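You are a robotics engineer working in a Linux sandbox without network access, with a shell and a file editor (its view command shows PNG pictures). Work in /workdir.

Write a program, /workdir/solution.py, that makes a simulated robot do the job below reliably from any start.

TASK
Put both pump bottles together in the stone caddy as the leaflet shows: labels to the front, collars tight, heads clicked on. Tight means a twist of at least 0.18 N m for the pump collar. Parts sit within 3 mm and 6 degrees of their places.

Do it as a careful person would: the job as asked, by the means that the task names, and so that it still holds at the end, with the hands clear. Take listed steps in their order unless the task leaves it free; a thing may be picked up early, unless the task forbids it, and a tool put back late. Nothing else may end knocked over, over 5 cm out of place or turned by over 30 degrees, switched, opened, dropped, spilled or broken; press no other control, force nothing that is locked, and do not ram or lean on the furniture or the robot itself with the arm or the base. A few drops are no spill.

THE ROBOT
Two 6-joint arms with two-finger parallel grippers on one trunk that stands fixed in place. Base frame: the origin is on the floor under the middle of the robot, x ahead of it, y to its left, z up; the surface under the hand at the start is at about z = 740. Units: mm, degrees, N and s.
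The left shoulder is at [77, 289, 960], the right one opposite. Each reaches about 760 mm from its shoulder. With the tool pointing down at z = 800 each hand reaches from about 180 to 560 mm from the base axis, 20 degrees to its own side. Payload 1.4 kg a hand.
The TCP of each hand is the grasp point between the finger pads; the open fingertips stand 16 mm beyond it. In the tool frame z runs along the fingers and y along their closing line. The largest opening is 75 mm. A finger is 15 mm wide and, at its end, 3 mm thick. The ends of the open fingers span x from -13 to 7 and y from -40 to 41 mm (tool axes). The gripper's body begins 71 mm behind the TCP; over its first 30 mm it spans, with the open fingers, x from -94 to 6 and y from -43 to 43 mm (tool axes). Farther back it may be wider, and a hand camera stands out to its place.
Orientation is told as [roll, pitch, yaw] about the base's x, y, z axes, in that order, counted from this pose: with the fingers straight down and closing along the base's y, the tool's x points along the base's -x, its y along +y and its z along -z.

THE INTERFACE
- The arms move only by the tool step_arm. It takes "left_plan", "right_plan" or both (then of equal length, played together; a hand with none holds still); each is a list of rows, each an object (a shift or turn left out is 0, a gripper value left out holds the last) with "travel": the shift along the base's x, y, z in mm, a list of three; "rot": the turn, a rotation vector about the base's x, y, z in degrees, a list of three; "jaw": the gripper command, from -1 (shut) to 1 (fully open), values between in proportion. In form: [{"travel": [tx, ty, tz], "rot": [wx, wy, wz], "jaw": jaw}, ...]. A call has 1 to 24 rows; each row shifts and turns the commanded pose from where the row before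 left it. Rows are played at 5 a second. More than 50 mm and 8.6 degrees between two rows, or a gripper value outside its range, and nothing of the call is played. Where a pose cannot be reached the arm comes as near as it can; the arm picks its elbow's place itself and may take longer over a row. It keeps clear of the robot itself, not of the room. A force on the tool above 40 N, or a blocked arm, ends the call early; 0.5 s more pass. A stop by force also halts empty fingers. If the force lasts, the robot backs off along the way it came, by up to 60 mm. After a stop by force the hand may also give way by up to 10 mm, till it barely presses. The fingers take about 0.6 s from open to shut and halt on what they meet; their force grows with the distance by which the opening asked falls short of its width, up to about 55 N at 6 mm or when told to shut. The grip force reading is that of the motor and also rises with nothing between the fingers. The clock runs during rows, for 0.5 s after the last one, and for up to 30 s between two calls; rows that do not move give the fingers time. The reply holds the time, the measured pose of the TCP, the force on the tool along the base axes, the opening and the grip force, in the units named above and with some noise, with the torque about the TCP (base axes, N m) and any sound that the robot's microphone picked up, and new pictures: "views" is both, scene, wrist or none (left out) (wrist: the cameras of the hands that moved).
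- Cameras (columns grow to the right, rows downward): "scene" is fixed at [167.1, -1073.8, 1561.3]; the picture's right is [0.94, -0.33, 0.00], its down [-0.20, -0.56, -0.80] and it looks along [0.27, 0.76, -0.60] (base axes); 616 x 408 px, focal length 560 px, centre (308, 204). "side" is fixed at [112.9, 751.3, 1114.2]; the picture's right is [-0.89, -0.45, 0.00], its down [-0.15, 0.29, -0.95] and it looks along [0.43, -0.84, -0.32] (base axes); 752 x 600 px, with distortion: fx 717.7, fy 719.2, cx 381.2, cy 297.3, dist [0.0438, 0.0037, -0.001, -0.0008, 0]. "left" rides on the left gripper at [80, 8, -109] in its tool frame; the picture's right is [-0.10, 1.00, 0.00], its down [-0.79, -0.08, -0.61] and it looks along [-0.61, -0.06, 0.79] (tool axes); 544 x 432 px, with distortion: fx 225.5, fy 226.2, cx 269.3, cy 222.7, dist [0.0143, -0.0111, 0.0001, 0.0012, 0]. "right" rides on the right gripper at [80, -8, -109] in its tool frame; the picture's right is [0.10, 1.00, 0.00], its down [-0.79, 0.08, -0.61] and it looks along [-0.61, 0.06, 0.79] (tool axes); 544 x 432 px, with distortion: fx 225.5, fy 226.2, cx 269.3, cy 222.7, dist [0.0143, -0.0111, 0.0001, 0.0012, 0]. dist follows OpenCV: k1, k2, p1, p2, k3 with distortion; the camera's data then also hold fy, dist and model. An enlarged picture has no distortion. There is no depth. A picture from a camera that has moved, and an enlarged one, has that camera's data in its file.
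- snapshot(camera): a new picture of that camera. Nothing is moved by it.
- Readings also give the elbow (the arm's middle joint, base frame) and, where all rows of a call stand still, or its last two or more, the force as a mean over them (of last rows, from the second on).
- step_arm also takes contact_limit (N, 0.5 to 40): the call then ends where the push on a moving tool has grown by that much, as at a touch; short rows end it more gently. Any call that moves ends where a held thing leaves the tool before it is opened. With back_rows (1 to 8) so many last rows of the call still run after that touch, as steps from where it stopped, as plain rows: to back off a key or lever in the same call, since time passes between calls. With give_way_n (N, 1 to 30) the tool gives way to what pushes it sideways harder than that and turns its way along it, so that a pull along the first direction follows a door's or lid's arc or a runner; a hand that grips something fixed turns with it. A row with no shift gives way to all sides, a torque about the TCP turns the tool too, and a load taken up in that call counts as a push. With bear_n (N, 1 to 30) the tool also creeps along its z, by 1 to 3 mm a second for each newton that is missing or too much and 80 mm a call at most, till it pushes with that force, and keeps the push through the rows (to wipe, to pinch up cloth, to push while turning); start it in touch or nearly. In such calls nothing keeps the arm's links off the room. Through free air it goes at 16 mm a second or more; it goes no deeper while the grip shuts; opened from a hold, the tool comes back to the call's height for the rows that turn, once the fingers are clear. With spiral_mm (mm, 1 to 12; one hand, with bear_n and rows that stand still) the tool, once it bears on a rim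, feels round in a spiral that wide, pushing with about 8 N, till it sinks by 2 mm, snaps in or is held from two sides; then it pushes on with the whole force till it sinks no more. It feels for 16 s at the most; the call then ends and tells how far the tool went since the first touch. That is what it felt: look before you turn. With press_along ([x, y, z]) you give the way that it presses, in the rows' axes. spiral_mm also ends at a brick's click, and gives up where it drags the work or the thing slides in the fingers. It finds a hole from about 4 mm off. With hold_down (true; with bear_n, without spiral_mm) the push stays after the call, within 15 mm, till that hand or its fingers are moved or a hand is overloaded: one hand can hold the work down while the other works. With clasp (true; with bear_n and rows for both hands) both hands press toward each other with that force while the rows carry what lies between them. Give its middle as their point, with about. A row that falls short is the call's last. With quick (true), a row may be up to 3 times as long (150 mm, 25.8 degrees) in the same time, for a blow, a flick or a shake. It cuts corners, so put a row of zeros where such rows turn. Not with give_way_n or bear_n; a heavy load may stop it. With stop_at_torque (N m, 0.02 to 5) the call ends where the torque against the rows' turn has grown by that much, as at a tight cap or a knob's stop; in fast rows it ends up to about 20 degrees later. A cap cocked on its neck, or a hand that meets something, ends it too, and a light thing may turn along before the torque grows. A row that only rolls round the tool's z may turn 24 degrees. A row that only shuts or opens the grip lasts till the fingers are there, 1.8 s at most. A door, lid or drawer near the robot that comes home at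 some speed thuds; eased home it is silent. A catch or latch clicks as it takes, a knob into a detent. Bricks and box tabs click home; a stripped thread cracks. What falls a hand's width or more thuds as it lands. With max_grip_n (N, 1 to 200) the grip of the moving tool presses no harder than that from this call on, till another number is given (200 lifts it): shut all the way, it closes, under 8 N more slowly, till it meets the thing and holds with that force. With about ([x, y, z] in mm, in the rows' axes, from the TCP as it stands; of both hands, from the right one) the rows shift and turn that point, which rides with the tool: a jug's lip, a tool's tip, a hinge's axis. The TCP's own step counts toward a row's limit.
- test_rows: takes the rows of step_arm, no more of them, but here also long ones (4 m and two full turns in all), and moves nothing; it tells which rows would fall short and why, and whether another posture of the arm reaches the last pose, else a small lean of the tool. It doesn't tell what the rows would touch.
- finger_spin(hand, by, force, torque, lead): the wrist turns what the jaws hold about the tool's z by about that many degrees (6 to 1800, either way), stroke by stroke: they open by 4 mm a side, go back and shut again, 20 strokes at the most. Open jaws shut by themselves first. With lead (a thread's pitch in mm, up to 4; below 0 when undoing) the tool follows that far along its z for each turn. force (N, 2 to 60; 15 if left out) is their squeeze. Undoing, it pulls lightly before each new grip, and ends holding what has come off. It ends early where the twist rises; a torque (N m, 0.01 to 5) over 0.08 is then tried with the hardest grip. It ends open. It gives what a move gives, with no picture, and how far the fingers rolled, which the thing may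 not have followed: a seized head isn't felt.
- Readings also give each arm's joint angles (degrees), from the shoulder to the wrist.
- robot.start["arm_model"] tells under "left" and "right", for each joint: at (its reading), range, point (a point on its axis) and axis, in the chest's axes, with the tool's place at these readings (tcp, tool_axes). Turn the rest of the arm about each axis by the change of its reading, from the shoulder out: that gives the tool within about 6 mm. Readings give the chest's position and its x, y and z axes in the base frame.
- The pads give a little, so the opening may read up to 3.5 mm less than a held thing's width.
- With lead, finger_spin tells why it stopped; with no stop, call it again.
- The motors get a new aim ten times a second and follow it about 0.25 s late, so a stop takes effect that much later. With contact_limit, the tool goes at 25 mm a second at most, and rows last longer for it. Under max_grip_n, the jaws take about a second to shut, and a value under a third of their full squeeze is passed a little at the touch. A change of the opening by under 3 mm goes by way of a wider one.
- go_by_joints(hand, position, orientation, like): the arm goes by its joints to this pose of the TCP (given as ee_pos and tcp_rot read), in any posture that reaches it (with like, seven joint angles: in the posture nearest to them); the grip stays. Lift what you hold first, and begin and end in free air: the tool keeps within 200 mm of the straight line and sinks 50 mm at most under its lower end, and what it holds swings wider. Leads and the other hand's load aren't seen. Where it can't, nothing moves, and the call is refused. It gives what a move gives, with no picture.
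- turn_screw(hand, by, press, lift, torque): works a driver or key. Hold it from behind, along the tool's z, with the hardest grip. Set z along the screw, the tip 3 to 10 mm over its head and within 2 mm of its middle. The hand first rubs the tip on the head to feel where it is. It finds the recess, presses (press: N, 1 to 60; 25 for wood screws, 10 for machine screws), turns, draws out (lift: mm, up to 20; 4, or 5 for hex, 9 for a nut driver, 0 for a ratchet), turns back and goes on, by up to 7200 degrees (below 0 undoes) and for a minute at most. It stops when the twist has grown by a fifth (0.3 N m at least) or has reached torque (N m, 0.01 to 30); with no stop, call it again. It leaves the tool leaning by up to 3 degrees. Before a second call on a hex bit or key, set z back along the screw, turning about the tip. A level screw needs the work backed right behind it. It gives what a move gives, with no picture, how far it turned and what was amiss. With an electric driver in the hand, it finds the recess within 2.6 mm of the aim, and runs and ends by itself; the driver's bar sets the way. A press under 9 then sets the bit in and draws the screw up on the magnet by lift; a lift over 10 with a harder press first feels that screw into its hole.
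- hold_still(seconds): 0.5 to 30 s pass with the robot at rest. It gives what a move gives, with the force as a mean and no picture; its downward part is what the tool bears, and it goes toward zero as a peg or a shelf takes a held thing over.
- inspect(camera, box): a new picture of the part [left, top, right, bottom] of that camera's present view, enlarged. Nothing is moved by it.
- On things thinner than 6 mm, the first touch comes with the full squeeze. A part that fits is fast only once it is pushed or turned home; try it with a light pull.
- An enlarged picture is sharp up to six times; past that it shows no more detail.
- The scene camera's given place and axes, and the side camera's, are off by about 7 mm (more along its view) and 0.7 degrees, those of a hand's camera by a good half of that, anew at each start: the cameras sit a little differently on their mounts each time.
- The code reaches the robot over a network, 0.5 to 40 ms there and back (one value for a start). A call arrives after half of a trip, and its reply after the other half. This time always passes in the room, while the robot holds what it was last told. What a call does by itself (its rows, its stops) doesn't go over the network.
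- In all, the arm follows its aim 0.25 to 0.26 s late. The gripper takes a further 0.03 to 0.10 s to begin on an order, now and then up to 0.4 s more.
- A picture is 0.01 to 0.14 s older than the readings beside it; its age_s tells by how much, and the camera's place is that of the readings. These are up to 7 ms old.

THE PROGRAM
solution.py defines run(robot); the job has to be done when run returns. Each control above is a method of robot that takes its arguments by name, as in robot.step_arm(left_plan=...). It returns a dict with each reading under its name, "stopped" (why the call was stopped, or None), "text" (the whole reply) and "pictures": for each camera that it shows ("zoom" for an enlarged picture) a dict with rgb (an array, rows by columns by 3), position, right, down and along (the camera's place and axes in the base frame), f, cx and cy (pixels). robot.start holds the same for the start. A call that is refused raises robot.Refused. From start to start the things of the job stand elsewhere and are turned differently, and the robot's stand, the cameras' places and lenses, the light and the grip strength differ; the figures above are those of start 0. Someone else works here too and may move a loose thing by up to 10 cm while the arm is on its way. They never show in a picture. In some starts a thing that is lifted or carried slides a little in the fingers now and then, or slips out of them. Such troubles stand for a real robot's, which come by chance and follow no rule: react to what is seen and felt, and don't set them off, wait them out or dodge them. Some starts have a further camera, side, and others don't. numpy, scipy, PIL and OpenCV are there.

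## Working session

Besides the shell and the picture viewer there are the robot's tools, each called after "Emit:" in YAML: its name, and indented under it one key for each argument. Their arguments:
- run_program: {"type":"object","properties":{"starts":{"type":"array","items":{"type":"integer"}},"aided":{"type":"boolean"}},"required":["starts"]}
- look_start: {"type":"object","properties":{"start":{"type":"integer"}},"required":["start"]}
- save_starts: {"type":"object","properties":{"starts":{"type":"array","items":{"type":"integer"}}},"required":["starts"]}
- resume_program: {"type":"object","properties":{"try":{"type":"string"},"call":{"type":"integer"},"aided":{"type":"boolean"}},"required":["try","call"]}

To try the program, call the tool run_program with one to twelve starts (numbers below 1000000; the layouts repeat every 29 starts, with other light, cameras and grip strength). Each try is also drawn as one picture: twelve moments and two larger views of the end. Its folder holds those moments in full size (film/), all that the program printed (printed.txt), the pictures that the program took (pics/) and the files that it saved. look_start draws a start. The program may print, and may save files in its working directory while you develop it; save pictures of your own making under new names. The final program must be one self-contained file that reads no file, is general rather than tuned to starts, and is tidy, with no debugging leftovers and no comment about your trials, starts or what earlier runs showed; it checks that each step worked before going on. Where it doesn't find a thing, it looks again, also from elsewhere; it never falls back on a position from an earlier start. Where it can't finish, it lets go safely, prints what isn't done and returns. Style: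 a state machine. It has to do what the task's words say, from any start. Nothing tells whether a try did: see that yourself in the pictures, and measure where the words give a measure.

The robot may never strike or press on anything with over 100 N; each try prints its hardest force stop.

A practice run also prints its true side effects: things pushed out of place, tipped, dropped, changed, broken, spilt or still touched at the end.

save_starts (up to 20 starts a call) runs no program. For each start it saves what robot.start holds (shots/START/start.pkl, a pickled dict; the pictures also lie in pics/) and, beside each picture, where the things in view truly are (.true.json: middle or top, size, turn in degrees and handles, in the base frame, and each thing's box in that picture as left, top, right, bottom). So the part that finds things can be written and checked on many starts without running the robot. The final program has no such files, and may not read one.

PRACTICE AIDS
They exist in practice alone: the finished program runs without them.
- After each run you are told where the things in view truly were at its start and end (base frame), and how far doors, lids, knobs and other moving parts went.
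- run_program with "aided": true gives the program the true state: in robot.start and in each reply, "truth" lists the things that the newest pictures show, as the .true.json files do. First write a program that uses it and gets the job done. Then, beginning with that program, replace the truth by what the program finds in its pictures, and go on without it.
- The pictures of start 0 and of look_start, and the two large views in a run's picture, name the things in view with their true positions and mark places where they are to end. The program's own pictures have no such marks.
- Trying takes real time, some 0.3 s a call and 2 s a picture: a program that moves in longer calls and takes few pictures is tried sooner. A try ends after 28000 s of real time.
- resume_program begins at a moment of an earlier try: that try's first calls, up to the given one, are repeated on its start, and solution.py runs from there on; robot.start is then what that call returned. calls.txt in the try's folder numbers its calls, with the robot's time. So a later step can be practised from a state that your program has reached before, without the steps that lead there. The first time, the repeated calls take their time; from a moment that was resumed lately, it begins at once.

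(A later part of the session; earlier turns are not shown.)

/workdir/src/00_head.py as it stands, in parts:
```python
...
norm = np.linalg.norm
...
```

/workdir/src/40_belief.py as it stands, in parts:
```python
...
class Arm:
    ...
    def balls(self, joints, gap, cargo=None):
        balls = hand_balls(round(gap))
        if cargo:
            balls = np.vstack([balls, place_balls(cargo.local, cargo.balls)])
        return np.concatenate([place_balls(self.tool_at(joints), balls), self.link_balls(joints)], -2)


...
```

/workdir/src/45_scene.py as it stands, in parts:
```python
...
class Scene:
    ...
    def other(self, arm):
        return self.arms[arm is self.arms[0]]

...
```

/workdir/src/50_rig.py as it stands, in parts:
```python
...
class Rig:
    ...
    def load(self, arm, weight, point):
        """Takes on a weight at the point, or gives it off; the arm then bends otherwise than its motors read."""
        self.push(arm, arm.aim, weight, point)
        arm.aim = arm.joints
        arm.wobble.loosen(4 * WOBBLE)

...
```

Emit:
run_program:
  starts: [140,141,142,143,144,145,146,147,148,149,150,160]

```text
start 140: the program ran to its end; ended at 778 s after 630 calls; force stops 0; side effects: none; picture: runs/039_start140/film.png
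truly, at the start (base frame, mm): stone caddy middle [532.0, -30.0, 756.0], turned -56.0 degrees; hand wash bottle middle [514.0, 158.0, 794.0], turned -58.0 degrees; pump barrel middle [598.0, -528.0, 752.0], turned 97.0 degrees; pump spring middle [366.0, -384.0, 753.0], turned 71.0 degrees; pump piston middle [386.0, -87.0, 764.0], turned 9.0 degrees; dish soap bottle middle [692.0, 248.0, 794.0], turned -93.0 degrees; pump barrel middle [695.0, -82.0, 752.0], turned -157.0 degrees; pump spring middle [486.0, -364.0, 753.0], turned 96.0 degrees; pump piston middle [540.0, -425.0, 764.0], turned -172.0 degrees; pump collar middle [365.0, 23.0, 755.0], turned -93.0 degrees; pump head middle [462.0, 280.0, 752.0], turned -134.0 degrees; pump collar middle [372.0, 87.0, 755.0], turned -23.0 degrees; pump head middle [379.0, 304.0, 752.0], turned -57.0 degrees; pump stand middle [622.0, -265.0, 778.0], turned -90.0 degrees
truly, at the end (base frame, mm): stone caddy middle [532.0, -30.0, 756.0], turned -56.0 degrees; hand wash bottle middle [502.0, 12.0, 802.0], turned -57.0 degrees; pump barrel middle [502.0, 13.0, 815.0], turned 52.0 degrees; pump spring middle [562.0, -73.0, 843.0], turned -164.0 degrees; pump piston middle [502.0, 13.0, 880.0], turned 57.0 degrees; dish soap bottle middle [562.0, -73.0, 802.0], turned -56.0 degrees; pump barrel middle [561.0, -74.0, 815.0], turned 67.0 degrees; pump spring middle [502.0, 14.0, 843.0], turned -147.0 degrees; pump piston middle [562.0, -73.0, 880.0], turned -108.0 degrees; pump collar middle [562.0, -73.0, 858.0], turned -89.0 degrees; pump head middle [553.0, -79.0, 906.0], turned -55.0 degrees; pump collar middle [502.0, 12.0, 858.0], turned -75.0 degrees; pump head middle [494.0, 7.0, 906.0], turned -56.0 degrees
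Setback in carry: the right arm was stopped: stopped in row 24 (right hand): the held thing left the tool; the commanded pose is now the measured one.
Both pump bottles are put together.

start 141: the program ran to its end; ended at 765 s after 602 calls; force stops 0; side effects: none; picture: runs/039_start141/film.png
truly, at the start (base frame, mm): stone caddy middle [528.0, -166.0, 756.0], turned 42.0 degrees; hand wash bottle middle [651.0, 52.0, 794.0], turned 73.0 degrees; pump barrel middle [324.0, -343.0, 752.0], turned 6.0 degrees; pump spring middle [404.0, -20.0, 753.0], turned 127.0 degrees; pump piston middle [389.0, -137.0, 764.0], turned -44.0 degrees; dish soap bottle middle [476.0, 32.0, 794.0], turned -77.0 degrees; pump barrel middle [409.0, -442.0, 752.0], turned -25.0 degrees; pump spring middle [652.0, -342.0, 753.0], turned -26.0 degrees; pump piston middle [388.0, -304.0, 764.0], turned -83.0 degrees; pump collar middle [346.0, -4.0, 755.0], turned -66.0 degrees; pump head middle [360.0, 178.0, 752.0], turned -80.0 degrees; pump collar middle [322.0, 75.0, 755.0], turned -103.0 degrees; pump head middle [469.0, 271.0, 752.0], turned -108.0 degrees; pump stand middle [572.0, -365.0, 778.0], turned -90.0 degrees
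truly, at the end (base frame, mm): stone caddy middle [528.0, -166.0, 756.0], turned 42.0 degrees; hand wash bottle middle [490.0, -201.0, 802.0], turned 40.0 degrees; pump barrel middle [490.0, -200.0, 815.0], turned 46.0 degrees; pump spring middle [489.0, -202.0, 843.0], turned 11.0 degrees; pump piston middle [490.0, -201.0, 880.0], turned -52.0 degrees; dish soap bottle middle [568.0, -132.0, 802.0], turned 40.0 degrees; pump barrel middle [567.0, -132.0, 815.0], turned 67.0 degrees; pump spring middle [568.0, -133.0, 843.0], turned 6.0 degrees; pump piston middle [568.0, -132.0, 880.0], turned -56.0 degrees; pump collar middle [490.0, -201.0, 858.0], turned -78.0 degrees; pump head middle [496.0, -209.0, 907.0], turned 41.0 degrees; pump collar middle [568.0, -132.0, 858.0], turned -150.0 degrees; pump head middle [574.0, -140.0, 906.0], turned 40.0 degrees; pump stand middle [572.0, -365.0, 778.0], turned -90.0 degrees
Both pump bottles are put together.

start 142: the program ran to its end; ended at 715 s after 573 calls; force stops 0; side effects: none; picture: runs/039_start142/film.png
truly, at the start (base frame, mm): stone caddy middle [462.0, 7.0, 756.0], turned -80.0 degrees; hand wash bottle middle [608.0, 123.0, 794.0], turned -111.0 degrees; pump barrel middle [389.0, -190.0, 752.0], turned -138.0 degrees; pump spring middle [462.0, -244.0, 753.0], turned 149.0 degrees; pump piston middle [507.0, -158.0, 764.0], turned -43.0 degrees; dish soap bottle middle [527.0, 344.0, 794.0], turned -124.0 degrees; pump barrel middle [576.0, -74.0, 752.0], turned 178.0 degrees; pump spring middle [654.0, -293.0, 753.0], turned -133.0 degrees; pump piston middle [518.0, -366.0, 764.0], turned -76.0 degrees; pump collar middle [336.0, 132.0, 755.0], turned -121.0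 degrees; pump head middle [372.0, 344.0, 752.0], turned -90.0 degrees; pump collar middle [383.0, 226.0, 755.0], turned -116.0 degrees; pump head middle [497.0, 435.0, 752.0], turned -63.0 degrees; pump stand middle [572.0, -215.0, 778.0], turned -90.0 degrees
truly, at the end (base frame, mm): stone caddy middle [462.0, 7.0, 756.0], turned -80.0 degrees; hand wash bottle middle [453.0, 59.0, 802.0], turned -82.0 degrees; pump barrel middle [471.0, -44.0, 815.0], turned 56.0 degrees; pump spring middle [470.0, -44.0, 843.0], turned 118.0 degrees; pump piston middle [453.0, 58.0, 880.0], turned -13.0 degrees; dish soap bottle middle [471.0, -44.0, 802.0], turned -81.0 degrees; pump barrel middle [453.0, 58.0, 815.0], turned -2.0 degrees; pump piston middle [471.0, -44.0, 880.0], turned 28.0 degrees; pump collar middle [471.0, -44.0, 858.0], turned -112.0 degrees; pump head middle [443.0, 56.0, 906.0], turned -81.0 degrees; pump collar middle [453.0, 59.0, 858.0], turned -142.0 degrees; pump head middle [461.0, -45.0, 906.0], turned -80.0 degrees; pump stand middle [572.0, -215.0, 778.0], turned -90.0 degrees
Both pump bottles are put together.

start 143: the program ran to its end; ended at 872 s after 705 calls; force stops 0; side effects: none; picture: runs/039_start143/film.png
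truly, at the start (base frame, mm): stone caddy middle [468.0, -22.0, 756.0], turned 90.0 degrees; hand wash bottle middle [591.0, 236.0, 794.0], turned -80.0 degrees; pump barrel middle [674.0, -185.0, 752.0], turned 134.0 degrees; pump spring middle [459.0, -156.0, 753.0], turned -171.0 degrees; pump piston middle [572.0, 19.0, 764.0], turned 31.0 degrees; dish soap bottle middle [701.0, 224.0, 794.0], turned -90.0 degrees; pump barrel middle [509.0, -451.0, 752.0], turned -118.0 degrees; pump spring middle [326.0, -303.0, 753.0], turned 80.0 degrees; pump piston middle [653.0, -311.0, 764.0], turned 162.0 degrees; pump collar middle [477.0, 189.0, 755.0], turned -112.0 degrees; pump head middle [390.0, 295.0, 752.0], turned -80.0 degrees; pump collar middle [361.0, 151.0, 755.0], turned -75.0 degrees; pump head middle [421.0, 424.0, 752.0], turned 3.0 degrees; pump stand middle [572.0, -215.0, 778.0], turned -90.0 degrees
truly, at the end (base frame, mm): stone caddy middle [468.0, -22.0, 756.0], turned 90.0 degrees; hand wash bottle middle [468.0, -74.0, 802.0], turned 88.0 degrees; pump barrel middle [468.0, -73.0, 815.0], turned 83.0 degrees; pump spring middle [468.0, 31.0, 843.0], turned 125.0 degrees; pump piston middle [469.0, -73.0, 880.0], turned 5.0 degrees; dish soap bottle middle [467.0, 30.0, 802.0], turned 90.0 degrees; pump barrel middle [467.0, 30.0, 815.0], turned 62.0 degrees; pump piston middle [468.0, 30.0, 880.0], turned 169.0 degrees; pump collar middle [467.0, 30.0, 858.0], turned 134.0 degrees; pump head middle [479.0, -73.0, 906.0], turned 90.0 degrees; pump collar middle [468.0, -74.0, 858.0], turned -81.0 degrees; pump head middle [478.0, 30.0, 906.0], turned 91.0 degrees; pump stand middle [572.0, -216.0, 778.0], turned -90.0 degrees
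Setback in approach: the head is not where it was.
Both pump bottles are put together.

start 144: the program ran to its end; ended at 787 s after 643 calls; force stops 0; side effects: none; picture: runs/039_start144/film.png
truly, at the start (base frame, mm): stone caddy middle [510.0, -114.0, 756.0], turned -76.0 degrees; hand wash bottle middle [594.0, 79.0, 794.0], turned -79.0 degrees; pump barrel middle [331.0, -572.0, 752.0], turned 2.0 degrees; pump spring middle [347.0, -86.0, 753.0], turned -77.0 degrees; pump piston middle [616.0, -215.0, 764.0], turned 11.0 degrees; dish soap bottle middle [529.0, 167.0, 794.0], turned -108.0 degrees; pump barrel middle [346.0, -222.0, 752.0], turned 156.0 degrees; pump spring middle [399.0, -381.0, 753.0], turned -9.0 degrees; pump piston middle [762.0, -388.0, 764.0], turned -152.0 degrees; pump collar middle [319.0, -8.0, 755.0], turned -88.0 degrees; pump head middle [426.0, 143.0, 752.0], turned -118.0 degrees; pump collar middle [328.0, 94.0, 755.0], turned 61.0 degrees; pump head middle [401.0, 268.0, 752.0], turned -63.0 degrees; pump stand middle [572.0, -365.0, 778.0], turned -90.0 degrees
truly, at the end (base frame, mm): stone caddy middle [510.0, -114.0, 756.0], turned -76.0 degrees; hand wash bottle middle [498.0, -64.0, 802.0], turned -76.0 degrees; pump barrel middle [498.0, -64.0, 815.0], turned 55.0 degrees; pump spring middle [523.0, -165.0, 843.0], turned -83.0 degrees; pump piston middle [498.0, -64.0, 880.0], turned -13.0 degrees; dish soap bottle middle [523.0, -165.0, 802.0], turned -77.0 degrees; pump barrel middle [523.0, -165.0, 815.0], turned 44.0 degrees; pump spring middle [498.0, -65.0, 843.0], turned -59.0 degrees; pump piston middle [523.0, -165.0, 880.0], turned -31.0 degrees; pump collar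 middle [498.0, -64.0, 858.0], turned -132.0 degrees; pump head middle [513.0, -168.0, 906.0], turned -76.0 degrees; pump collar middle [523.0, -165.0, 858.0], turned 52.0 degrees; pump head middle [488.0, -67.0, 905.0], turned -75.0 degrees; pump stand middle [572.0, -364.0, 778.0], turned -90.0 degrees
Setback in carry: the right arm was stopped: stopped in row 10 (right hand): the held thing left the tool; the commanded pose is now the measured one.
Both pump bottles are put together.

start 145: the program ran to its end; ended at 713 s after 580 calls; force stops 0; side effects: none; picture: runs/039_start145/film.png
truly, at the start (base frame, mm): stone caddy middle [503.0, -45.0, 756.0], turned -111.0 degrees; hand wash bottle middle [620.0, 161.0, 794.0], turned -94.0 degrees; pump barrel middle [330.0, -395.0, 751.0], turned -19.0 degrees; pump spring middle [547.0, -380.0, 753.0], turned 36.0 degrees; pump piston middle [497.0, -222.0, 764.0], turned 51.0 degrees; dish soap bottle middle [575.0, 246.0, 794.0], turned -108.0 degrees; pump barrel middle [344.0, -174.0, 752.0], turned 158.0 degrees; pump spring middle [696.0, -201.0, 753.0], turned -99.0 degrees; pump piston middle [694.0, -71.0, 764.0], turned 157.0 degrees; pump collar middle [323.0, 46.0, 755.0], turned -71.0 degrees; pump head middle [487.0, 177.0, 752.0], turned 162.0 degrees; pump collar middle [380.0, 134.0, 755.0], turned -58.0 degrees; pump head middle [388.0, 331.0, 752.0], turned -85.0 degrees; pump stand middle [572.0, -265.0, 778.0], turned -90.0 degrees
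truly, at the end (base frame, mm): stone caddy middle [503.0, -45.0, 756.0], turned -111.0 degrees; hand wash bottle middle [522.0, 3.0, 802.0], turned -112.0 degrees; pump barrel middle [522.0, 3.0, 815.0], turned 93.0 degrees; pump spring middle [521.0, 5.0, 843.0], turned -2.0 degrees; pump piston middle [485.0, -93.0, 880.0], turned 105.0 degrees; dish soap bottle middle [485.0, -93.0, 802.0], turned -112.0 degrees; pump barrel middle [485.0, -93.0, 815.0], turned 69.0 degrees; pump spring middle [486.0, -92.0, 843.0], turned -98.0 degrees; pump piston middle [522.0, 3.0, 880.0], turned 106.0 degrees; pump collar middle [522.0, 3.0, 858.0], turned -160.0 degrees; pump head middle [475.0, -89.0, 906.0], turned -111.0 degrees; pump collar middle [485.0, -93.0, 858.0], turned -161.0 degrees; pump head middle [512.0, 7.0, 906.0], turned -110.0 degrees; pump stand middle [572.0, -265.0, 778.0], turned -90.0 degrees
Setback in carry: the right arm was stopped: stopped in row 9 (right hand): the held thing left the tool; the commanded pose is now the measured one.
Both pump bottles are put together.

start 146: the program ran to its end; ended at 796 s after 659 calls; force stops 0; side effects: none; picture: runs/039_start146/film.png
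truly, at the start (base frame, mm): stone caddy middle [570.0, -203.0, 756.0], turned -25.0 degrees; hand wash bottle middle [532.0, 21.0, 794.0], turned -113.0 degrees; pump barrel middle [714.0, -546.0, 752.0], turned 27.0 degrees; pump spring middle [499.0, -538.0, 753.0], turned 172.0 degrees; pump piston middle [401.0, -444.0, 764.0], turned -16.0 degrees; dish soap bottle middle [558.0, 150.0, 794.0], turned -90.0 degrees; pump barrel middle [394.0, -223.0, 752.0], turned -24.0 degrees; pump spring middle [397.0, -572.0, 753.0], turned -63.0 degrees; pump piston middle [567.0, -642.0, 764.0], turned 4.0 degrees; pump collar middle [416.0, -25.0, 755.0], turned -73.0 degrees; pump head middle [453.0, 141.0, 752.0], turned -102.0 degrees; pump collar middle [454.0, 72.0, 755.0], turned -74.0 degrees; pump head middle [562.0, 219.0, 752.0], turned -74.0 degrees; pump stand middle [622.0, -415.0, 778.0], turned -90.0 degrees
truly, at the end (base frame, mm): stone caddy middle [570.0, -203.0, 756.0], turned -25.0 degrees; hand wash bottle middle [522.0, -181.0, 802.0], turned -26.0 degrees; pump barrel middle [523.0, -181.0, 815.0], turned 33.0 degrees; pump spring middle [619.0, -224.0, 843.0], turned -127.0 degrees; pump piston middle [618.0, -224.0, 880.0], turned -73.0 degrees; dish soap bottle middle [617.0, -224.0, 802.0], turned -26.0 degrees; pump barrel middle [618.0, -224.0, 815.0], turned 55.0 degrees; pump spring middle [524.0, -180.0, 843.0], turned -59.0 degrees; pump piston middle [523.0, -180.0, 880.0], turned -20.0 degrees; pump collar middle [522.0, -181.0, 858.0], turned -84.0 degrees; pump head middle [519.0, -190.0, 906.0], turned -25.0 degrees; pump collar middle [617.0, -224.0, 858.0], turned -116.0 degrees; pump head middle [613.0, -234.0, 906.0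], turned -24.0 degrees
Setback in approach: the spring is not where it was.
Both pump bottles are put together.

start 147: the program ran to its end; ended at 736 s after 599 calls; force stops 0; side effects: none; picture: runs/039_start147/film.png
truly, at the start (base frame, mm): stone caddy middle [521.0, -40.0, 756.0], turned -95.0 degrees; hand wash bottle middle [498.0, 114.0, 794.0], turned -58.0 degrees; pump barrel middle [509.0, -424.0, 752.0], turned 115.0 degrees; pump spring middle [317.0, -153.0, 753.0], turned -68.0 degrees; pump piston middle [499.0, -198.0, 764.0], turned -121.0 degrees; dish soap bottle middle [645.0, 193.0, 794.0], turned -63.0 degrees; pump barrel middle [394.0, -159.0, 751.0], turned -14.0 degrees; pump spring middle [617.0, 3.0, 753.0], turned 69.0 degrees; pump piston middle [671.0, -201.0, 764.0], turned -8.0 degrees; pump collar middle [321.0, 49.0, 755.0], turned -84.0 degrees; pump head middle [410.0, 271.0, 752.0], turned 163.0 degrees; pump collar middle [349.0, 183.0, 755.0], turned -100.0 degrees; pump head middle [537.0, 350.0, 752.0], turned -55.0 degrees; pump stand middle [572.0, -265.0, 778.0], turned -90.0 degrees
truly, at the end (base frame, mm): stone caddy middle [521.0, -40.0, 756.0], turned -95.0 degrees; hand wash bottle middle [525.0, 12.0, 802.0], turned -96.0 degrees; pump barrel middle [516.0, -92.0, 815.0], turned 62.0 degrees; pump spring middle [525.0, 12.0, 843.0], turned 38.0 degrees; pump piston middle [526.0, 12.0, 880.0], turned -145.0 degrees; dish soap bottle middle [516.0, -92.0, 802.0], turned -96.0 degrees; pump barrel middle [526.0, 12.0, 815.0], turned 94.0 degrees; pump spring middle [515.0, -91.0, 843.0], turned 54.0 degrees; pump piston middle [517.0, -92.0, 880.0], turned -36.0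 degrees; pump collar middle [525.0, 12.0, 858.0], turned -158.0 degrees; pump head middle [506.0, -91.0, 906.0], turned -95.0 degrees; pump collar middle [516.0, -92.0, 858.0], turned -161.0 degrees; pump head middle [515.0, 13.0, 906.0], turned -95.0 degrees; pump stand middle [572.0, -265.0, 778.0], turned -90.0 degrees
Setback in approach: the spring is not where it was.
Both pump bottles are put together.

start 148: the program ran to its end; ended at 745 s after 596 calls; force stops 0; side effects: none; picture: runs/039_start148/film.png
truly, at the start (base frame, mm): stone caddy middle [436.0, -164.0, 756.0], turned -100.0 degrees; hand wash bottle middle [540.0, 73.0, 794.0], turned -48.0 degrees; pump barrel middle [704.0, -369.0, 752.0], turned 164.0 degrees; pump spring middle [398.0, -343.0, 753.0], turned 76.0 degrees; pump piston middle [556.0, -578.0, 764.0], turned 12.0 degrees; dish soap bottle middle [583.0, 197.0, 794.0], turned -106.0 degrees; pump barrel middle [354.0, -462.0, 751.0], turned 18.0 degrees; pump spring middle [291.0, -450.0, 753.0], turned -45.0 degrees; pump piston middle [348.0, -345.0, 764.0], turned -124.0 degrees; pump collar middle [398.0, -10.0, 755.0], turned -117.0 degrees; pump head middle [327.0, 97.0, 752.0], turned -51.0 degrees; pump collar middle [422.0, 69.0, 755.0], turned -59.0 degrees; pump head middle [350.0, 211.0, 752.0], turned -81.0 degrees; pump stand middle [572.0, -365.0, 778.0], turned -90.0 degrees
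truly, at the end (base frame, mm): stone caddy middle [436.0, -164.0, 756.0], turned -100.0 degrees; hand wash bottle middle [445.0, -113.0, 802.0], turned -102.0 degrees; pump barrel middle [427.0, -215.0, 815.0], turned 55.0 degrees; pump spring middle [444.0, -113.0, 843.0], turned 111.0 degrees; pump piston middle [427.0, -215.0, 880.0], turned -37.0 degrees; dish soap bottle middle [427.0, -215.0, 802.0], turned -101.0 degrees; pump barrel middle [445.0, -113.0, 815.0], turned 44.0 degrees; pump spring middle [426.0, -215.0, 843.0], turned 130.0 degrees; pump piston middle [445.0, -113.0, 880.0], turned 177.0 degrees; pump collar middle [445.0, -113.0, 858.0], turned -123.0 degrees; pump head middle [435.0, -111.0, 906.0], turned -100.0 degrees; pump collar middle [427.0, -215.0, 858.0], turned 169.0 degrees; pump head middle [416.0, -213.0, 905.0], turned -100.0 degrees; pump stand middle [572.0, -365.0, 778.0], turned -90.0 degrees
Both pump bottles are put together.

start 149: the program ran to its end; ended at 910 s after 731 calls; force stops 0; side effects: none; picture: runs/039_start149/film.png
truly, at the start (base frame, mm): stone caddy middle [581.0, 34.0, 756.0], turned 9.0 degrees; hand wash bottle middle [604.0, 161.0, 794.0], turned -51.0 degrees; pump barrel middle [346.0, -279.0, 753.0], turned -69.0 degrees; pump spring middle [446.0, -7.0, 753.0], turned 123.0 degrees; pump piston middle [569.0, -388.0, 764.0], turned -22.0 degrees; dish soap bottle middle [664.0, 295.0, 794.0], turned -113.0 degrees; pump barrel middle [574.0, -148.0, 752.0], turned -34.0 degrees; pump spring middle [398.0, 11.0, 753.0], turned 81.0 degrees; pump piston middle [414.0, -152.0, 764.0], turned -177.0 degrees; pump collar middle [488.0, 213.0, 755.0], turned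 12.0 degrees; pump head middle [546.0, 296.0, 752.0], turned -126.0 degrees; pump collar middle [407.0, 152.0, 755.0], turned -14.0 degrees; pump head middle [425.0, 356.0, 752.0], turned -111.0 degrees; pump stand middle [622.0, -215.0, 778.0], turned -90.0 degrees
truly, at the end (base frame, mm): stone caddy middle [581.0, 34.0, 756.0], turned 9.0 degrees; hand wash bottle middle [529.0, 25.0, 802.0], turned 8.0 degrees; pump barrel middle [529.0, 25.0, 815.0], turned 66.0 degrees; pump spring middle [632.0, 43.0, 843.0], turned 114.0 degrees; pump piston middle [530.0, 26.0, 880.0], turned -31.0 degrees; dish soap bottle middle [632.0, 42.0, 802.0], turned 8.0 degrees; pump barrel middle [632.0, 42.0, 815.0], turned 104.0 degrees; pump spring middle [530.0, 24.0, 843.0], turned 175.0 degrees; pump piston middle [632.0, 42.0, 880.0], turned -119.0 degrees; pump collar middle [529.0, 25.0, 858.0], turned 29.0 degrees; pump head middle [634.0, 32.0, 906.0], turned 9.0 degrees; pump collar middle [632.0, 42.0, 858.0], turned -18.0 degrees; pump head middle [531.0, 15.0, 906.0], turned 9.0 degrees
Setback in approach: the left hand was held back.
Setback in carry: the left hand was held back.
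Both pump bottles are put together.

start 150: the program ran to its end; ended at 787 s after 625 calls; force stops 0; side effects: none; picture: runs/039_start150/film.png
truly, at the start (base frame, mm): stone caddy middle [550.0, -92.0, 756.0], turned -70.0 degrees; hand wash bottle middle [492.0, 79.0, 794.0], turned 7.0 degrees; pump barrel middle [608.0, -444.0, 752.0], turned 49.0 degrees; pump spring middle [481.0, -345.0, 753.0], turned 129.0 degrees; pump piston middle [408.0, -219.0, 764.0], turned -96.0 degrees; dish soap bottle middle [668.0, 198.0, 794.0], turned 111.0 degrees; pump barrel middle [407.0, -159.0, 752.0], turned 117.0 degrees; pump spring middle [662.0, -137.0, 753.0], turned 104.0 degrees; pump piston middle [365.0, -402.0, 764.0], turned 44.0 degrees; pump collar middle [381.0, -43.0, 755.0], turned 155.0 degrees; pump head middle [494.0, 185.0, 752.0], turned -60.0 degrees; pump collar middle [412.0, 124.0, 755.0], turned 112.0 degrees; pump head middle [447.0, 315.0, 752.0], turned -112.0 degrees; pump stand middle [622.0, -315.0, 778.0], turned -90.0 degrees
truly, at the end (base frame, mm): stone caddy middle [550.0, -92.0, 756.0], turned -70.0 degrees; hand wash bottle middle [533.0, -44.0, 802.0], turned -70.0 degrees; pump barrel middle [568.0, -141.0, 815.0], turned 39.0 degrees; pump spring middle [567.0, -140.0, 843.0], turned -108.0 degrees; pump piston middle [568.0, -141.0, 880.0], turned -134.0 degrees; dish soap bottle middle [568.0, -141.0, 802.0], turned -70.0 degrees; pump barrel middle [533.0, -44.0, 815.0], turned 174.0 degrees; pump spring middle [532.0, -44.0, 843.0], turned 162.0 degrees; pump piston middle [533.0, -44.0, 880.0], turned 27.0 degrees; pump collar middle [533.0, -44.0, 858.0], turned 140.0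 degrees; pump head middle [558.0, -144.0, 906.0], turned -71.0 degrees; pump collar middle [568.0, -141.0, 858.0], turned 103.0 degrees; pump head middle [523.0, -47.0, 906.0], turned -70.0 degrees
Both pump bottles are put together.

start 160: the program ran to its end; ended at 814 s after 673 calls; force stops 0; side effects: none; picture: runs/039_start160/film.png
truly, at the start (base frame, mm): stone caddy middle [574.0, -157.0, 756.0], turned -80.0 degrees; hand wash bottle middle [789.0, -66.0, 794.0], turned -81.0 degrees; pump barrel middle [770.0, -445.0, 752.0], turned 43.0 degrees; pump spring middle [411.0, -112.0, 753.0], turned -101.0 degrees; pump piston middle [764.0, -292.0, 764.0], turned 1.0 degrees; dish soap bottle middle [590.0, 62.0, 794.0], turned -86.0 degrees; pump barrel middle [481.0, -380.0, 752.0], turned 129.0 degrees; pump spring middle [461.0, -301.0, 753.0], turned -154.0 degrees; pump piston middle [450.0, -534.0, 764.0], turned -153.0 degrees; pump collar middle [455.0, -35.0, 755.0], turned -15.0 degrees; pump head middle [498.0, 114.0, 752.0], turned -106.0 degrees; pump collar middle [498.0, 38.0, 755.0], turned -66.0 degrees; pump head middle [506.0, 203.0, 752.0], turned -105.0 degrees
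truly, at the end (base frame, mm): stone caddy middle [574.0, -157.0, 756.0], turned -80.0 degrees; hand wash bottle middle [565.0, -106.0, 802.0], turned -81.0 degrees; pump barrel middle [583.0, -208.0, 815.0], turned 38.0 degrees; pump spring middle [584.0, -209.0, 843.0], turned -121.0 degrees; pump piston middle [565.0, -106.0, 880.0], turned -50.0 degrees; dish soap bottle middle [583.0, -208.0, 802.0], turned -81.0 degrees; pump barrel middle [565.0, -106.0, 815.0], turned 58.0 degrees; pump spring middle [566.0, -107.0, 843.0], turned 129.0 degrees; pump piston middle [583.0, -208.0, 880.0], turned 176.0 degrees; pump collar middle [565.0, -106.0, 858.0], turned -35.0 degrees; pump head middle [573.0, -210.0, 906.0], turned -80.0 degrees; pump collar middle [583.0, -208.0, 858.0], turned -78.0 degrees; pump head middle [555.0, -108.0, 906.0], turned -81.0 degrees
Setback in approach: the spring is not where it was.
Both pump bottles are put together.
```

```bash
cd /workdir; for s in 140 144 145; do grep "MOVE\|SETBACK\|KNOWN" runs/039_start$s/log.txt | grep -B1 -A2 "SETBACK carry" | cut -c1-260; grep -B3 "SETBACK carry" runs/039_start$s/log.txt | head -3 | cut -c1-170; echo; done; grep "MOVE\|SETBACK\|rows" runs/039_start149/log.txt | grep -B3 "SETBACK" | cut -c1-230
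```

```text
[190 t166 c44] MOVE barrel amber right hold 0 cost 2.02 final False lean 132.0 from [ 599. -530.  752.] to [ 464. -482.] pick [-26.  65.  66.   5. -24. -24.]
[201 t187 c44] SETBACK carry the right arm was stopped: stopped in row 24 (right hand): the held thing left the tool; the commanded pose is now the measured one
[215 t191 c46] KNOWN {} lea[942 -11]t3 cad[531 -30]t3 sta[ 622 -266]t3 col[370  87]t3 col[363  22]t3 hea[378 304]t3 hea[460 281]t3 pis[ 540 -426]t3 pis[384 -87]t3 spr[ 365 -386]t3 spr[ 485 -366]t3 bar[ 468 -484]t1
[215 t191 c47] MOVE barrel amber right hold 0 cost 1.04 final True lean 54.0 from [ 469. -484.  752.] to [501.  11.] pick [-45.  67.  60.  61. -29.  59.]
[200 t181 c44]        barrel at [ 597.4 -530.6  789.8] tilt 85.2 yaw 96.6
[200 t181 c44] == carry
[201 t187 c44]     right 24 rows [-204.7  -35.5   -0.1]  -> [ 428.7 -566.3  806.8] F [1.4 0.2 0.2] T [-0.03, 0.01, 0.02] gap 0.1 6.8 STOP stopped in row 24 (right hand): 

[133 t114 c32] MOVE stand amber right hold 0 cost 0.79 final False lean 24.0 from [ 435. -297.  778.] to [ 571. -371.] pick [ -1.  22. 117.  21. -13. -30.]
[148 t132 c32] SETBACK carry the right arm was stopped: stopped in row 10 (right hand): the held thing left the tool; the commanded pose is now the measured one
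[166 t136 c35] KNOWN {} lea[848 -48]t3 sta[ 464 -309]t3 cad[ 509 -118]t3 amb[594  75]t3 bar[ 344 -225]t3 bar[ 328 -578]t3 pis[ 437 -539]t3 pis[ 615 -219]t3 col[317 -10]t3 col[327  92]t3 hea[425 141]t3 hea[400 266]t3 spr[345 -88]t3 spr[ 396 -386]t1
[166 t136 c36] MOVE amber amber left hold 0 cost 0.46 final True lean 36.0 from [594.  76. 794.] to [497. -68.] pick [-23.  50.  67.  26.   1.  -2.]
[147 t130 c32]        stand at [ 434.1 -296.5  798.2] tilt 0.4 yaw 119.7
[147 t130 c32] == carry
[148 t132 c32]     right 14 rows [137.  -71.3  -3.6]  -> [ 513.9 -333.9  838. ] F [ 3.5 -0.5 -1. ] T [-0.01, 0.06, 0.03] gap 0.2 36.8 STOP stopped in row 10 (right hand):

[245 t243 c64] MOVE piston amber right hold 0 cost 0.66 final True lean 36.0 from [ 500. -226.  764.] to [526.   0.] pick [ 11.  31. 120.  -8.   2.   8.]
[256 t264 c65] SETBACK carry the right arm was stopped: stopped in row 9 (right hand): the held thing left the tool; the commanded pose is now the measured one
[271 t267 c67] KNOWN {} lea[930 -76]t3 cad[507 -48]t3 sta[ 576 -270]t3 col[326  42]t3 col[384 130]t3 hea[491 174]t3 hea[392 329]t3 pis[698 -75]t3 pis[ 483 -295]t2
[271 t267 c68] MOVE piston amber right hold 0 cost 1.33 final True lean 56.0 from [699. -75. 764.] to [526.   0.] pick [18. 68. 62. -6. -9. -2.]
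[255 t261 c65]        piston at [ 502.3 -224.7  801.9] tilt 0.6 yaw 48.8
[255 t261 c65] == carry
[256 t264 c65]     right 15 rows [ 24.4 228.  110.6]  -> [ 500.3 -208.6  970. ] F [3.5 1.1 0.5] T [-0.01, -0.01, 0.0] gap 0.0 15.4 STOP stopped in row 9 (right hand): the

[208 t202 c47] MOVE barrel amber left hold 1 cost 5.37 final True lean 84.0 from [ 345. -280.  752.] to [526.  27.] pick [-73.  73.  44.  29.  -0.  83.]
[209 t208 c47]     right 15 rows [-396.3 -373.4   92.2]  -> [ 234.9 -330.5 1003.1] F [1.5 0.9 1.9] T [0.01, -0.02, -0.02] gap 45.0 0.1  right joints allow a turn about the tool's z of: [130.0, -130.0]
[210 t213 c47]     left 22 rows [  52.8 -616.3 -190.2]  -> [ 298.2 -276.5  822. ] F [ 0.6 -2.2 -0.2] T [0.04, 0.06, 0.05] gap 43.1 0.0  left hand out of reach, approached as far as the arm can: row 22 (row 22: the arm would meet t
[210 t213 c47] SETBACK approach the left hand was held back
--
[235 t230 c51]     left 4 rows [-6.8 19.8 33.7]  -> [ 290.5 -303.8  778. ] F [ 1.   1.9 -0.9] T [-0.01, -0.03, -0.02] gap 31.1 49.7  left hand out of reach, approached as far as the arm can: row 1 (row 1: the arm would meet the ot
[238 t232 c51]     left 24 rows [221.6 287.4 222.4]  -> [ 293.6 -302.7  779.7] F [-1.5  3.4 -0.1] T [-0.01, -0.01, -0.03] gap 31.1 50.1  left hand out of reach, approached as far as the arm can: row 1 (row 1: the arm would meet th
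[239 t233 c51]     left 4 rows [ 1.4 40.8 -9.8]  -> [ 296.5 -265.3  776.7] F [0.1 1.8 5.6] T [0.05, 0.04, 0.02] gap 31.1 49.5  left joints allow a turn about the tool's z of: [40.0, -140.0]
[239 t233 c51] SETBACK carry the left hand was held back
```

```bash
cd /workdir && W=420 dev/R 039_start149 208 262 "rows|MOVE|SETBACK" | grep -v " 1 rows" | cut -c1-400; grep -c "would meet" runs/0{29,30,31,32,34,35,37,38,39}*/log.txt | grep -v ":0"; grep -h -o "out of reach.\{0,140\}" runs/0{29,30,31,32,34,35,37,38,39}*/log.txt | sed 's/[0-9]\+/N/g' | cut -c45-150 | sort | uniq -c
```

```text
[208 t202 c47] MOVE barrel amber left hold 1 cost 5.37 final True lean 84.0 from [ 345. -280. 752.] to [526. 27.] pick [-73. 73. 44. 29. -0. 83.]
[209 t208 c47] right 15 rows [-396.3 -373.4 92.2] -> [ 234.9 -330.5 1003.1] F [1.5 0.9 1.9] T [0.01, -0.02, -0.02] gap 45.0 0.1 
[210 t213 c47] left 22 rows [ 52.8 -616.3 -190.2] -> [ 298.2 -276.5 822. ] F [ 0.6 -2.2 -0.2] T [0.04, 0.06, 0.05] gap 43.1 0.0 left hand out of reach, approached as far as the arm can: row 22 (row 22: the arm would meet the other arm; short by 16.0 mm and 3.0 degrees) | 
[210 t213 c47] SETBACK approach the left hand was held back
[213 t216 c47] left 4 rows [-9.2 18.5 34. ] -> [ 288.7 -257.2 855.2] F [ 2.1 -3.9 -2.5] T [-0.04, -0.03, -0.01] gap 43.1 0.0 
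[221 t216 c50] MOVE barrel amber left hold 1 cost 5.61 final True lean 84.0 from [ 342. -283. 752.] to [526. 27.] pick [-72. 70. 50. 27. 3. 89.]
[222 t220 c50] left 3 rows [ -2.1 -25.6 -41.7] -> [ 288. -281.7 815.7] F [-0.2 0.4 1.6] T [0.05, -0.02, 0.01] gap 43.1 0.0 
[224 t221 c50] left 3 rows [ -1.1 -8.8 -11. ] -> [ 286.3 -288. 809.7] F [ 3. -5. -1.3] T [0.03, -0.02, -0.06] gap 43.1 0.1 left hand out of reach, approached as far as the arm can: row 3 (row 3: the arm would meet the other arm; short by 3.0 mm and 1.0 degrees) | 
[226 t222 c51] left 2 rows [ 0.9 -3.9 -6.8] -> [ 288. -291.5 802.6] F [-1.3 4.9 0.5] T [-0.05, 0.0, -0.01] gap 43.1 0.0 
[230 t226 c51] left 3 rows [ 2.5 -9.1 -16.5] -> [ 288.9 -300.6 784.9] F [-0.8 1.1 1.5] T [0.03, 0.04, -0.01] gap 43.1 0.0 
[235 t230 c51] left 4 rows [-6.8 19.8 33.7] -> [ 290.5 -303.8 778. ] F [ 1. 1.9 -0.9] T [-0.01, -0.03, -0.02] gap 31.1 49.7 left hand out of reach, approached as far as the arm can: row 1 (row 1: the arm would meet the other arm; short by 7.0 mm and 0.0 degrees) | 
[238 t232 c51] left 24 rows [221.6 287.4 222.4] -> [ 293.6 -302.7 779.7] F [-1.5 3.4 -0.1] T [-0.01, -0.01, -0.03] gap 31.1 50.1 left hand out of reach, approached as far as the arm can: row 1 (row 1: the arm would meet the other arm; short by 6.0 mm and 1.0 degrees) | 
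[239 t233 c51] left 4 rows [ 1.4 40.8 -9.8] -> [ 296.5 -265.3 776.7] F [0.1 1.8 5.6] T [0.05, 0.04, 0.02] gap 31.1 49.5 
[239 t233 c51] SETBACK carry the left hand was held back
[242 t236 c51] left 4 rows [-14.1 23.4 29.8] -> [ 281.9 -240.9 805.3] F [ 1.6 -5.5 -3. ] T [0.06, 0.01, -0.03] gap 31.1 50.0 
[250 t236 c53] MOVE barrel amber left hold 1 cost 2.01 final True lean 89.41 from [ 331. -213. 782.] to [526. 27.] pick [-74. 50. 93. -9. -7. 78.]
[251 t243 c53] left 24 rows [223.3 238.5 193.4] -> [505.6 -5.1 998.9] F [ 3.2 -4.9 -1.2] T [0.04, 0.03, -0.01] gap 31.1 49.9 
[252 t244 c53] left 4 rows [ 7.8 31.7 -11.7] -> [512.9 27.5 991.4] F [ 1.2 -2.1 0.4] T [0.09, 0.08, -0.06] gap 31.1 50.5 
[254 t246 c53] left 2 rows [ 1.8 -5.3 -4.5] -> [514.7 22.7 984.7] F [-2.7 3.7 1.6] T [-0.02, 0.01, -0.03] gap 31.1 50.0 
[259 t250 c53] left 6 rows [ -0.2 -0.9 -65.5] -> [514.8 22.9 915.6] F [ 1.5 -1.3 -0.9] T [0.03, 0.07, 0.02] gap 31.1 50.4 
runs/039_start149/log.txt:4
      1 an: row N (row N: the arm can't take that pose from this posture; short by N.N mm and N.N degrees) | left 
      1 an: row N (row N: the arm would meet the other arm; short by N.N mm and N.N degrees) | left joints allow 
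      3 an: row N (row N: the arm would meet the other arm; short by N.N mm and N.N degrees) | left joints allow a
```

```bash
cd /workdir && sed -n 308,380p src/55_plan.py; cat src/45_scene.py | sed -n 1,135p
```

```text
            joints[:, 0] += heading(target - SHOULDER[arm.name])
            joints[:, 3] -= joints[:, 1] + joints[:, 2]
            candidates.append((arm, joints, 0))
        return self.lookout(candidates, target, normal)

    def peek(self, arm, target):
        """A posture near the arm's present one from which to look at the target."""
        steps = self.random.normal(size=(4000, 6))
        joints = arm.joints + steps * (8, 15, 20, 20, 20, 25)
        return self.lookout([(arm, joints, 0.3 * (steps ** 2).sum(1))], target, UP)[1]

    def route(self, arm, goal, gap):
        """Postures that lead to the goal clear of everything, by a road map whose edges are tested when needed."""
        cargo, other = arm.held, self.scene.other(arm)
        obstacles = self.scene.obstacles([cargo])
        neighbour = other.balls(other.joints, other.gap)
        neighbour = neighbour[neighbour[:, 3] > 11]
        ends = np.array([arm.joints, goal])

        def tilts(joints):
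            return angle((arm.tool_at(joints) @ cargo.local)[..., :3, Z], UP)

        def room(joints):
            balls = arm.balls(joints, gap, cargo)
            big = balls[:, balls[0, :, 3] > 11][:, ::2, None]
            apart = (norm(big[..., :3] - neighbour[:, :3], axis=-1) - big[..., 3] - neighbour[:, 3]).min((1, 2))
            free = np.minimum(self.scene.distances(balls, obstacles).min(1), apart - 20)
            if cargo and cargo.kind not in PUMP_PARTS:
                free[tilts(joints) > tilts(ends).max() + 25] = -np.inf
            return free

        def is_free(joints):
            away = norm((joints[:, None] - ends) * JOINT_LEVERS, axis=2)
            return room(joints) >= np.minimum(TRAVEL_ROOM, (end_room - 1 + 0.15 * away).min(1))

        end_room = room(ends)
        along = np.linspace(*ends, 5)
        tools = arm.tool_at(along)
        if cargo:
            upright = (tools @ cargo.local)[:, :3, Z]
            for tool, axis, wanted in zip(tools, upright, np.linspace(upright[0], upright[-1], 5)):
                tool[:3, :3] = swing(axis, wanted) @ tool[:3, :3]
        raised = arm.joints_for(np.array([shift(z=lift) @ tools for lift in (30, 70, 120, 180)])).reshape(-1, 6)
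        scattered = self.random.normal(np.repeat(along, 16, 0) - (0, 15, 0, 0, 0, 0), (10, 15, 20, 20, 20, 20))
        nodes = np.vstack([raised, scattered, arm.rest])
        nodes = nodes[arm.leeway(nodes) > 1]
        nodes = np.vstack([ends, nodes[is_free(nodes)]])
        lengths = norm((nodes[:, None] - nodes) * JOINT_LEVERS, axis=2) + 60
        tested = set()
        for _ in range(400):
            following = dijkstra(lengths, indices=1, return_predecessors=True)[1]
            if following[0] < 0:
                break
            path = [0]
            while path[-1] != 1:
                path.append(following[path[-1]])
            for a, b in zip(path, path[1:]):
                if (a, b) not in tested and not is_free(np.linspace(nodes[a], nodes[b], int(lengths[a, b] / 18))).all():
                    lengths[a, b] = lengths[b, a] = np.inf
                    break
                tested.add((a, b))
            else:
                return nodes[path[1:]]
        raise Setback(f"the {arm.name} arm has no free way")


# ---------------------------------------------------------------------------- the scene

BOTTLES = ("amber", "green")
PUMP_PARTS = ("barrel", "spring", "piston", "collar", "head")
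DARK_KINDS = ("caddy", "collar", "head")
KIT = Counter(("leaflet", "caddy", "stand") + BOTTLES + 2 * PUMP_PARTS)
TRUNK = (np.eye(4), [Block(160, 500, 0, 0, 850)])
FINISHED_BOTTLE = BOTTLE_BLOCKS + [post(21, 96, 170)]
POCKET_FLOOR = 8.0
FULL_TRUST = 3


class Scene:
    """The arms, the cameras and the things, with what hides or blocks what."""

    def __init__(self, start):
        self.belief = belief = Belief()
        self.arms = [Arm(belief, name, start) for name in HANDS]
        self.fixed_cameras = [Camera(belief, None, camera_pose(data), (6, 6, 12, 0.6, 0.6, 0.6), name, data)
                              for name, data in start["pictures"].items() if name in ("scene", "side")]
        self.things, self.stand_home = [], None
        self.pockets = {side: Frame(belief, None, shift(x=POCKET_X[side], z=POCKET_FLOOR), np.zeros(6))
                        for side in BOTTLES}

    def enlist(self, kind):
        self.things.append(Thing(self.belief, kind))
        return self.things[-1]

    def anchor(self):
        """Ties the pockets to the caddy, and notes where the stand belongs once it is found."""
        for pocket in self.pockets.values():
            pocket.parent = self.best("caddy") or pocket.parent
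        stand = self.best("stand")
        if stand and stand.trust > 1 and not self.stand_home:
            self.stand_home = Frame(self.belief, stand, np.eye(4), np.zeros(6))
            self.stand_home.attach(None)

    def known(self, *kinds):
        """The things whose place is known, the most trusted first."""
        return sorted((thing for thing in self.things if thing.trust > 0 and (thing.kind in kinds or not kinds)),
                      key=lambda thing: -thing.trust)

    def best(self, kind):
        return next(iter(self.known(kind)), None)

    def unread(self):
        """The upright things whose lettered side is not yet known."""
        return [thing for thing in self.known()
                if not thing.is_read and thing.pose[Z, Z] > 0.9 and thing is self.best(thing.kind)]

    def loose(self, *kinds):
        return [thing for thing in self.known(*kinds or ("stand",) + BOTTLES + PUMP_PARTS) if thing.parent is None]

    def lost(self, *kinds):
        return [thing for thing in self.things if thing.trust <= 0 and thing.kind in kinds]

    def missing(self):
        return KIT - Counter(thing.kind for thing in self.known())

    def stand_goal(self):
        """The pose to which the stand has to go back; None if it is there."""
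        stand = self.best("stand")
        if not (stand and self.stand_home):
            return None
        home = self.stand_home.pose
        home = home @ spin(Z, 180 * (angle(home[:3, X], stand.pose[:3, X]) > 90))
        return home if norm(unscrew(inv(home) @ stand.pose)) > 22 else None

    def other(self, arm):
        return self.arms[arm is self.arms[0]]

    def occlusion(self, camera, kind, place, ignore):
        """A test of which points of a thing at this place, given in the camera's frame, cannot be made out.

        The outline of a dark thing is lost in front of other dark things as well as behind them.
        """
        back = inv(camera.pose)
        middle = apply(back, place)
        dark = kind in DARK_KINDS
        covers = [(other.shape, other.pose, 1.0, dark and other.kind in DARK_KINDS)
                  for other in self.known() if other not in ignore]
        balls = np.zeros((0, 4))
        for arm in self.arms:
            covers += [(shape, placed, 1.0 if camera is arm.camera else 3.0, dark) for shape, placed in arm.outlines()]
            if camera is not arm.camera:
                covers.append((CAMERA_SHAPE, arm.tool.pose, 0.0, dark))
                balls = np.vstack([balls, place_balls(back, arm.link_balls(arm.joints))])
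        near = []
        for shape, placed, grow, behind in covers:
            centre = apply(back @ placed, shape.middle)
            size = sum(math.asin(min(1, radius / norm(place))) for radius, place
                       in ((shape.radius, centre), (SHAPES[kind].radius + 20, middle)))
            if angle(centre, middle) * DEG < size:
                near.append((shape, inv(back @ placed), grow, 3 * behind))

        def hidden(points, outer=True):
            reach = np.clip(points @ balls[:, :3].T / (points * points).sum(1, keepdims=True), 0, 1)
            result = (norm(reach[..., None] * points[:, None] - balls[:, :3], axis=2) < balls[:, 3]).any(1)
            for shape, into, grow, beyond in near:
                result |= shape.hides(into[:3, 3], apply(into, (1 + beyond * outer) * points), grow)
            return result

        return hidden

    def obstacles(self, ignore=()):
        return [TRUNK] + [(thing.pose, thing.blocks) for thing in self.known() if thing not in ignore]

    def lasting(self):
        """The obstacles that are there to stay, now or later."""
        reserved = [(pocket, FINISHED_BOTTLE) for pocket in self.pockets.values()]
        reserved += [(thing, thing.blocks) for thing in self.known("leaflet", "caddy")]
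        reserved.append((self.stand_home, BLOCKS["stand"]))
        return [TRUNK] + [(frame.pose, blocks) for frame, blocks in reserved if frame]

    @staticmethod
    def distances(balls, obstacles, table=TABLE):
        """The distance of each ball to the table or the nearest obstacle, as far as that is under 40 mm."""
        flat = balls.reshape(-1, 4)
        points, radii = np.ascontiguousarray(flat[:, :3]), flat[:, 3]
        room = points[:, 2] - table - radii
        squares = (points * points).sum(1)
        for placed, blocks in obstacles:
            size = max(norm([b.half_x, b.half_y + abs(b.y), max(b.top, -b.foot)]) for b in blocks)
            origin = placed[:3, 3]
            near = np.flatnonzero(squares - 2 * points @ origin + origin @ origin < (size + 40 + radii) ** 2)
            if len(near):
                local = apply(inv(placed), points[near])
                for block in blocks:
                    room[near] = np.minimum(room[near], block_distance(local, block) - radii[near])
        return room.reshape(balls.shape[:-1])
```

```bash
cd /workdir && export OMP_NUM_THREADS=1 OPENBLAS_NUM_THREADS=1; ls runs/039_start149/st | sort -n | awk -F_ '$1>200 && $1<260' | tr '\n' ' '; cat > tmp/s.py <<'E'
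from dev.lib import *
from dev.ld import *
import glob,re
def gapof(j,joints=None):
    a=j.arm;o=j.scene.other(a)
    A=a.balls(a.joints if joints is None else joints,a.gap);B=o.balls(o.joints,o.gap)
    d=norm(A[:,None,:3]-B[:,:3],axis=2)-A[:,3:]-B[:,3];i,k=np.unravel_index(d.argmin(),d.shape)
    return d.min().round(),i-len(A),k-len(B),A[i].round(),B[k].round()
for f in ('210_recover','233_grasp','239_recover'):
    try: j=load(f'039_start149/st/{f}.pkl');print(f,*gapof(j))
    except FileNotFoundError: pass
rows=[]
for f in sorted(sum([glob.glob(f'runs/{r}_*/st/*_grasp.pkl') for r in ('037','038','039')],[])):
    j=load(f[5:]);rows.append((gapof(j)[0],f[5:],j.arm.name,j.move.thing.kind))
rows.sort()
for r in rows[:10]: print(*r)
E
python -m tmp.s
```

```text
208_choose.pkl 210_recover.pkl 221_choose.pkl 233_grasp.pkl 239_recover.pkl 253_insert.pkl 210_recover 71.0 -31 -112 [ 234. -207.  955.   34.] [ 236. -308.  990.    2.]
233_grasp 66.0 -3 -112 [ 215. -198.  973.   45.] [ 236. -307.  990.    2.]
239_recover 123.0 -30 -13 [ 198. -235.  833.   21.] [  75. -308.  961.   48.]
66.0 039_start149/st/233_grasp.pkl left barrel
81.0 038_start135/st/541_grasp.pkl right head
115.0 037_start119/st/544_grasp.pkl right head
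116.0 039_start148/st/562_grasp.pkl right head
118.0 038_start138/st/307_grasp.pkl right collar
128.0 038_start131/st/197_grasp.pkl right amber
129.0 038_start132/st/453_grasp.pkl right collar
130.0 038_start130/st/316_grasp.pkl right collar
131.0 039_start147/st/426_grasp.pkl right collar
136.0 039_start144/st/575_grasp.pkl right head
```

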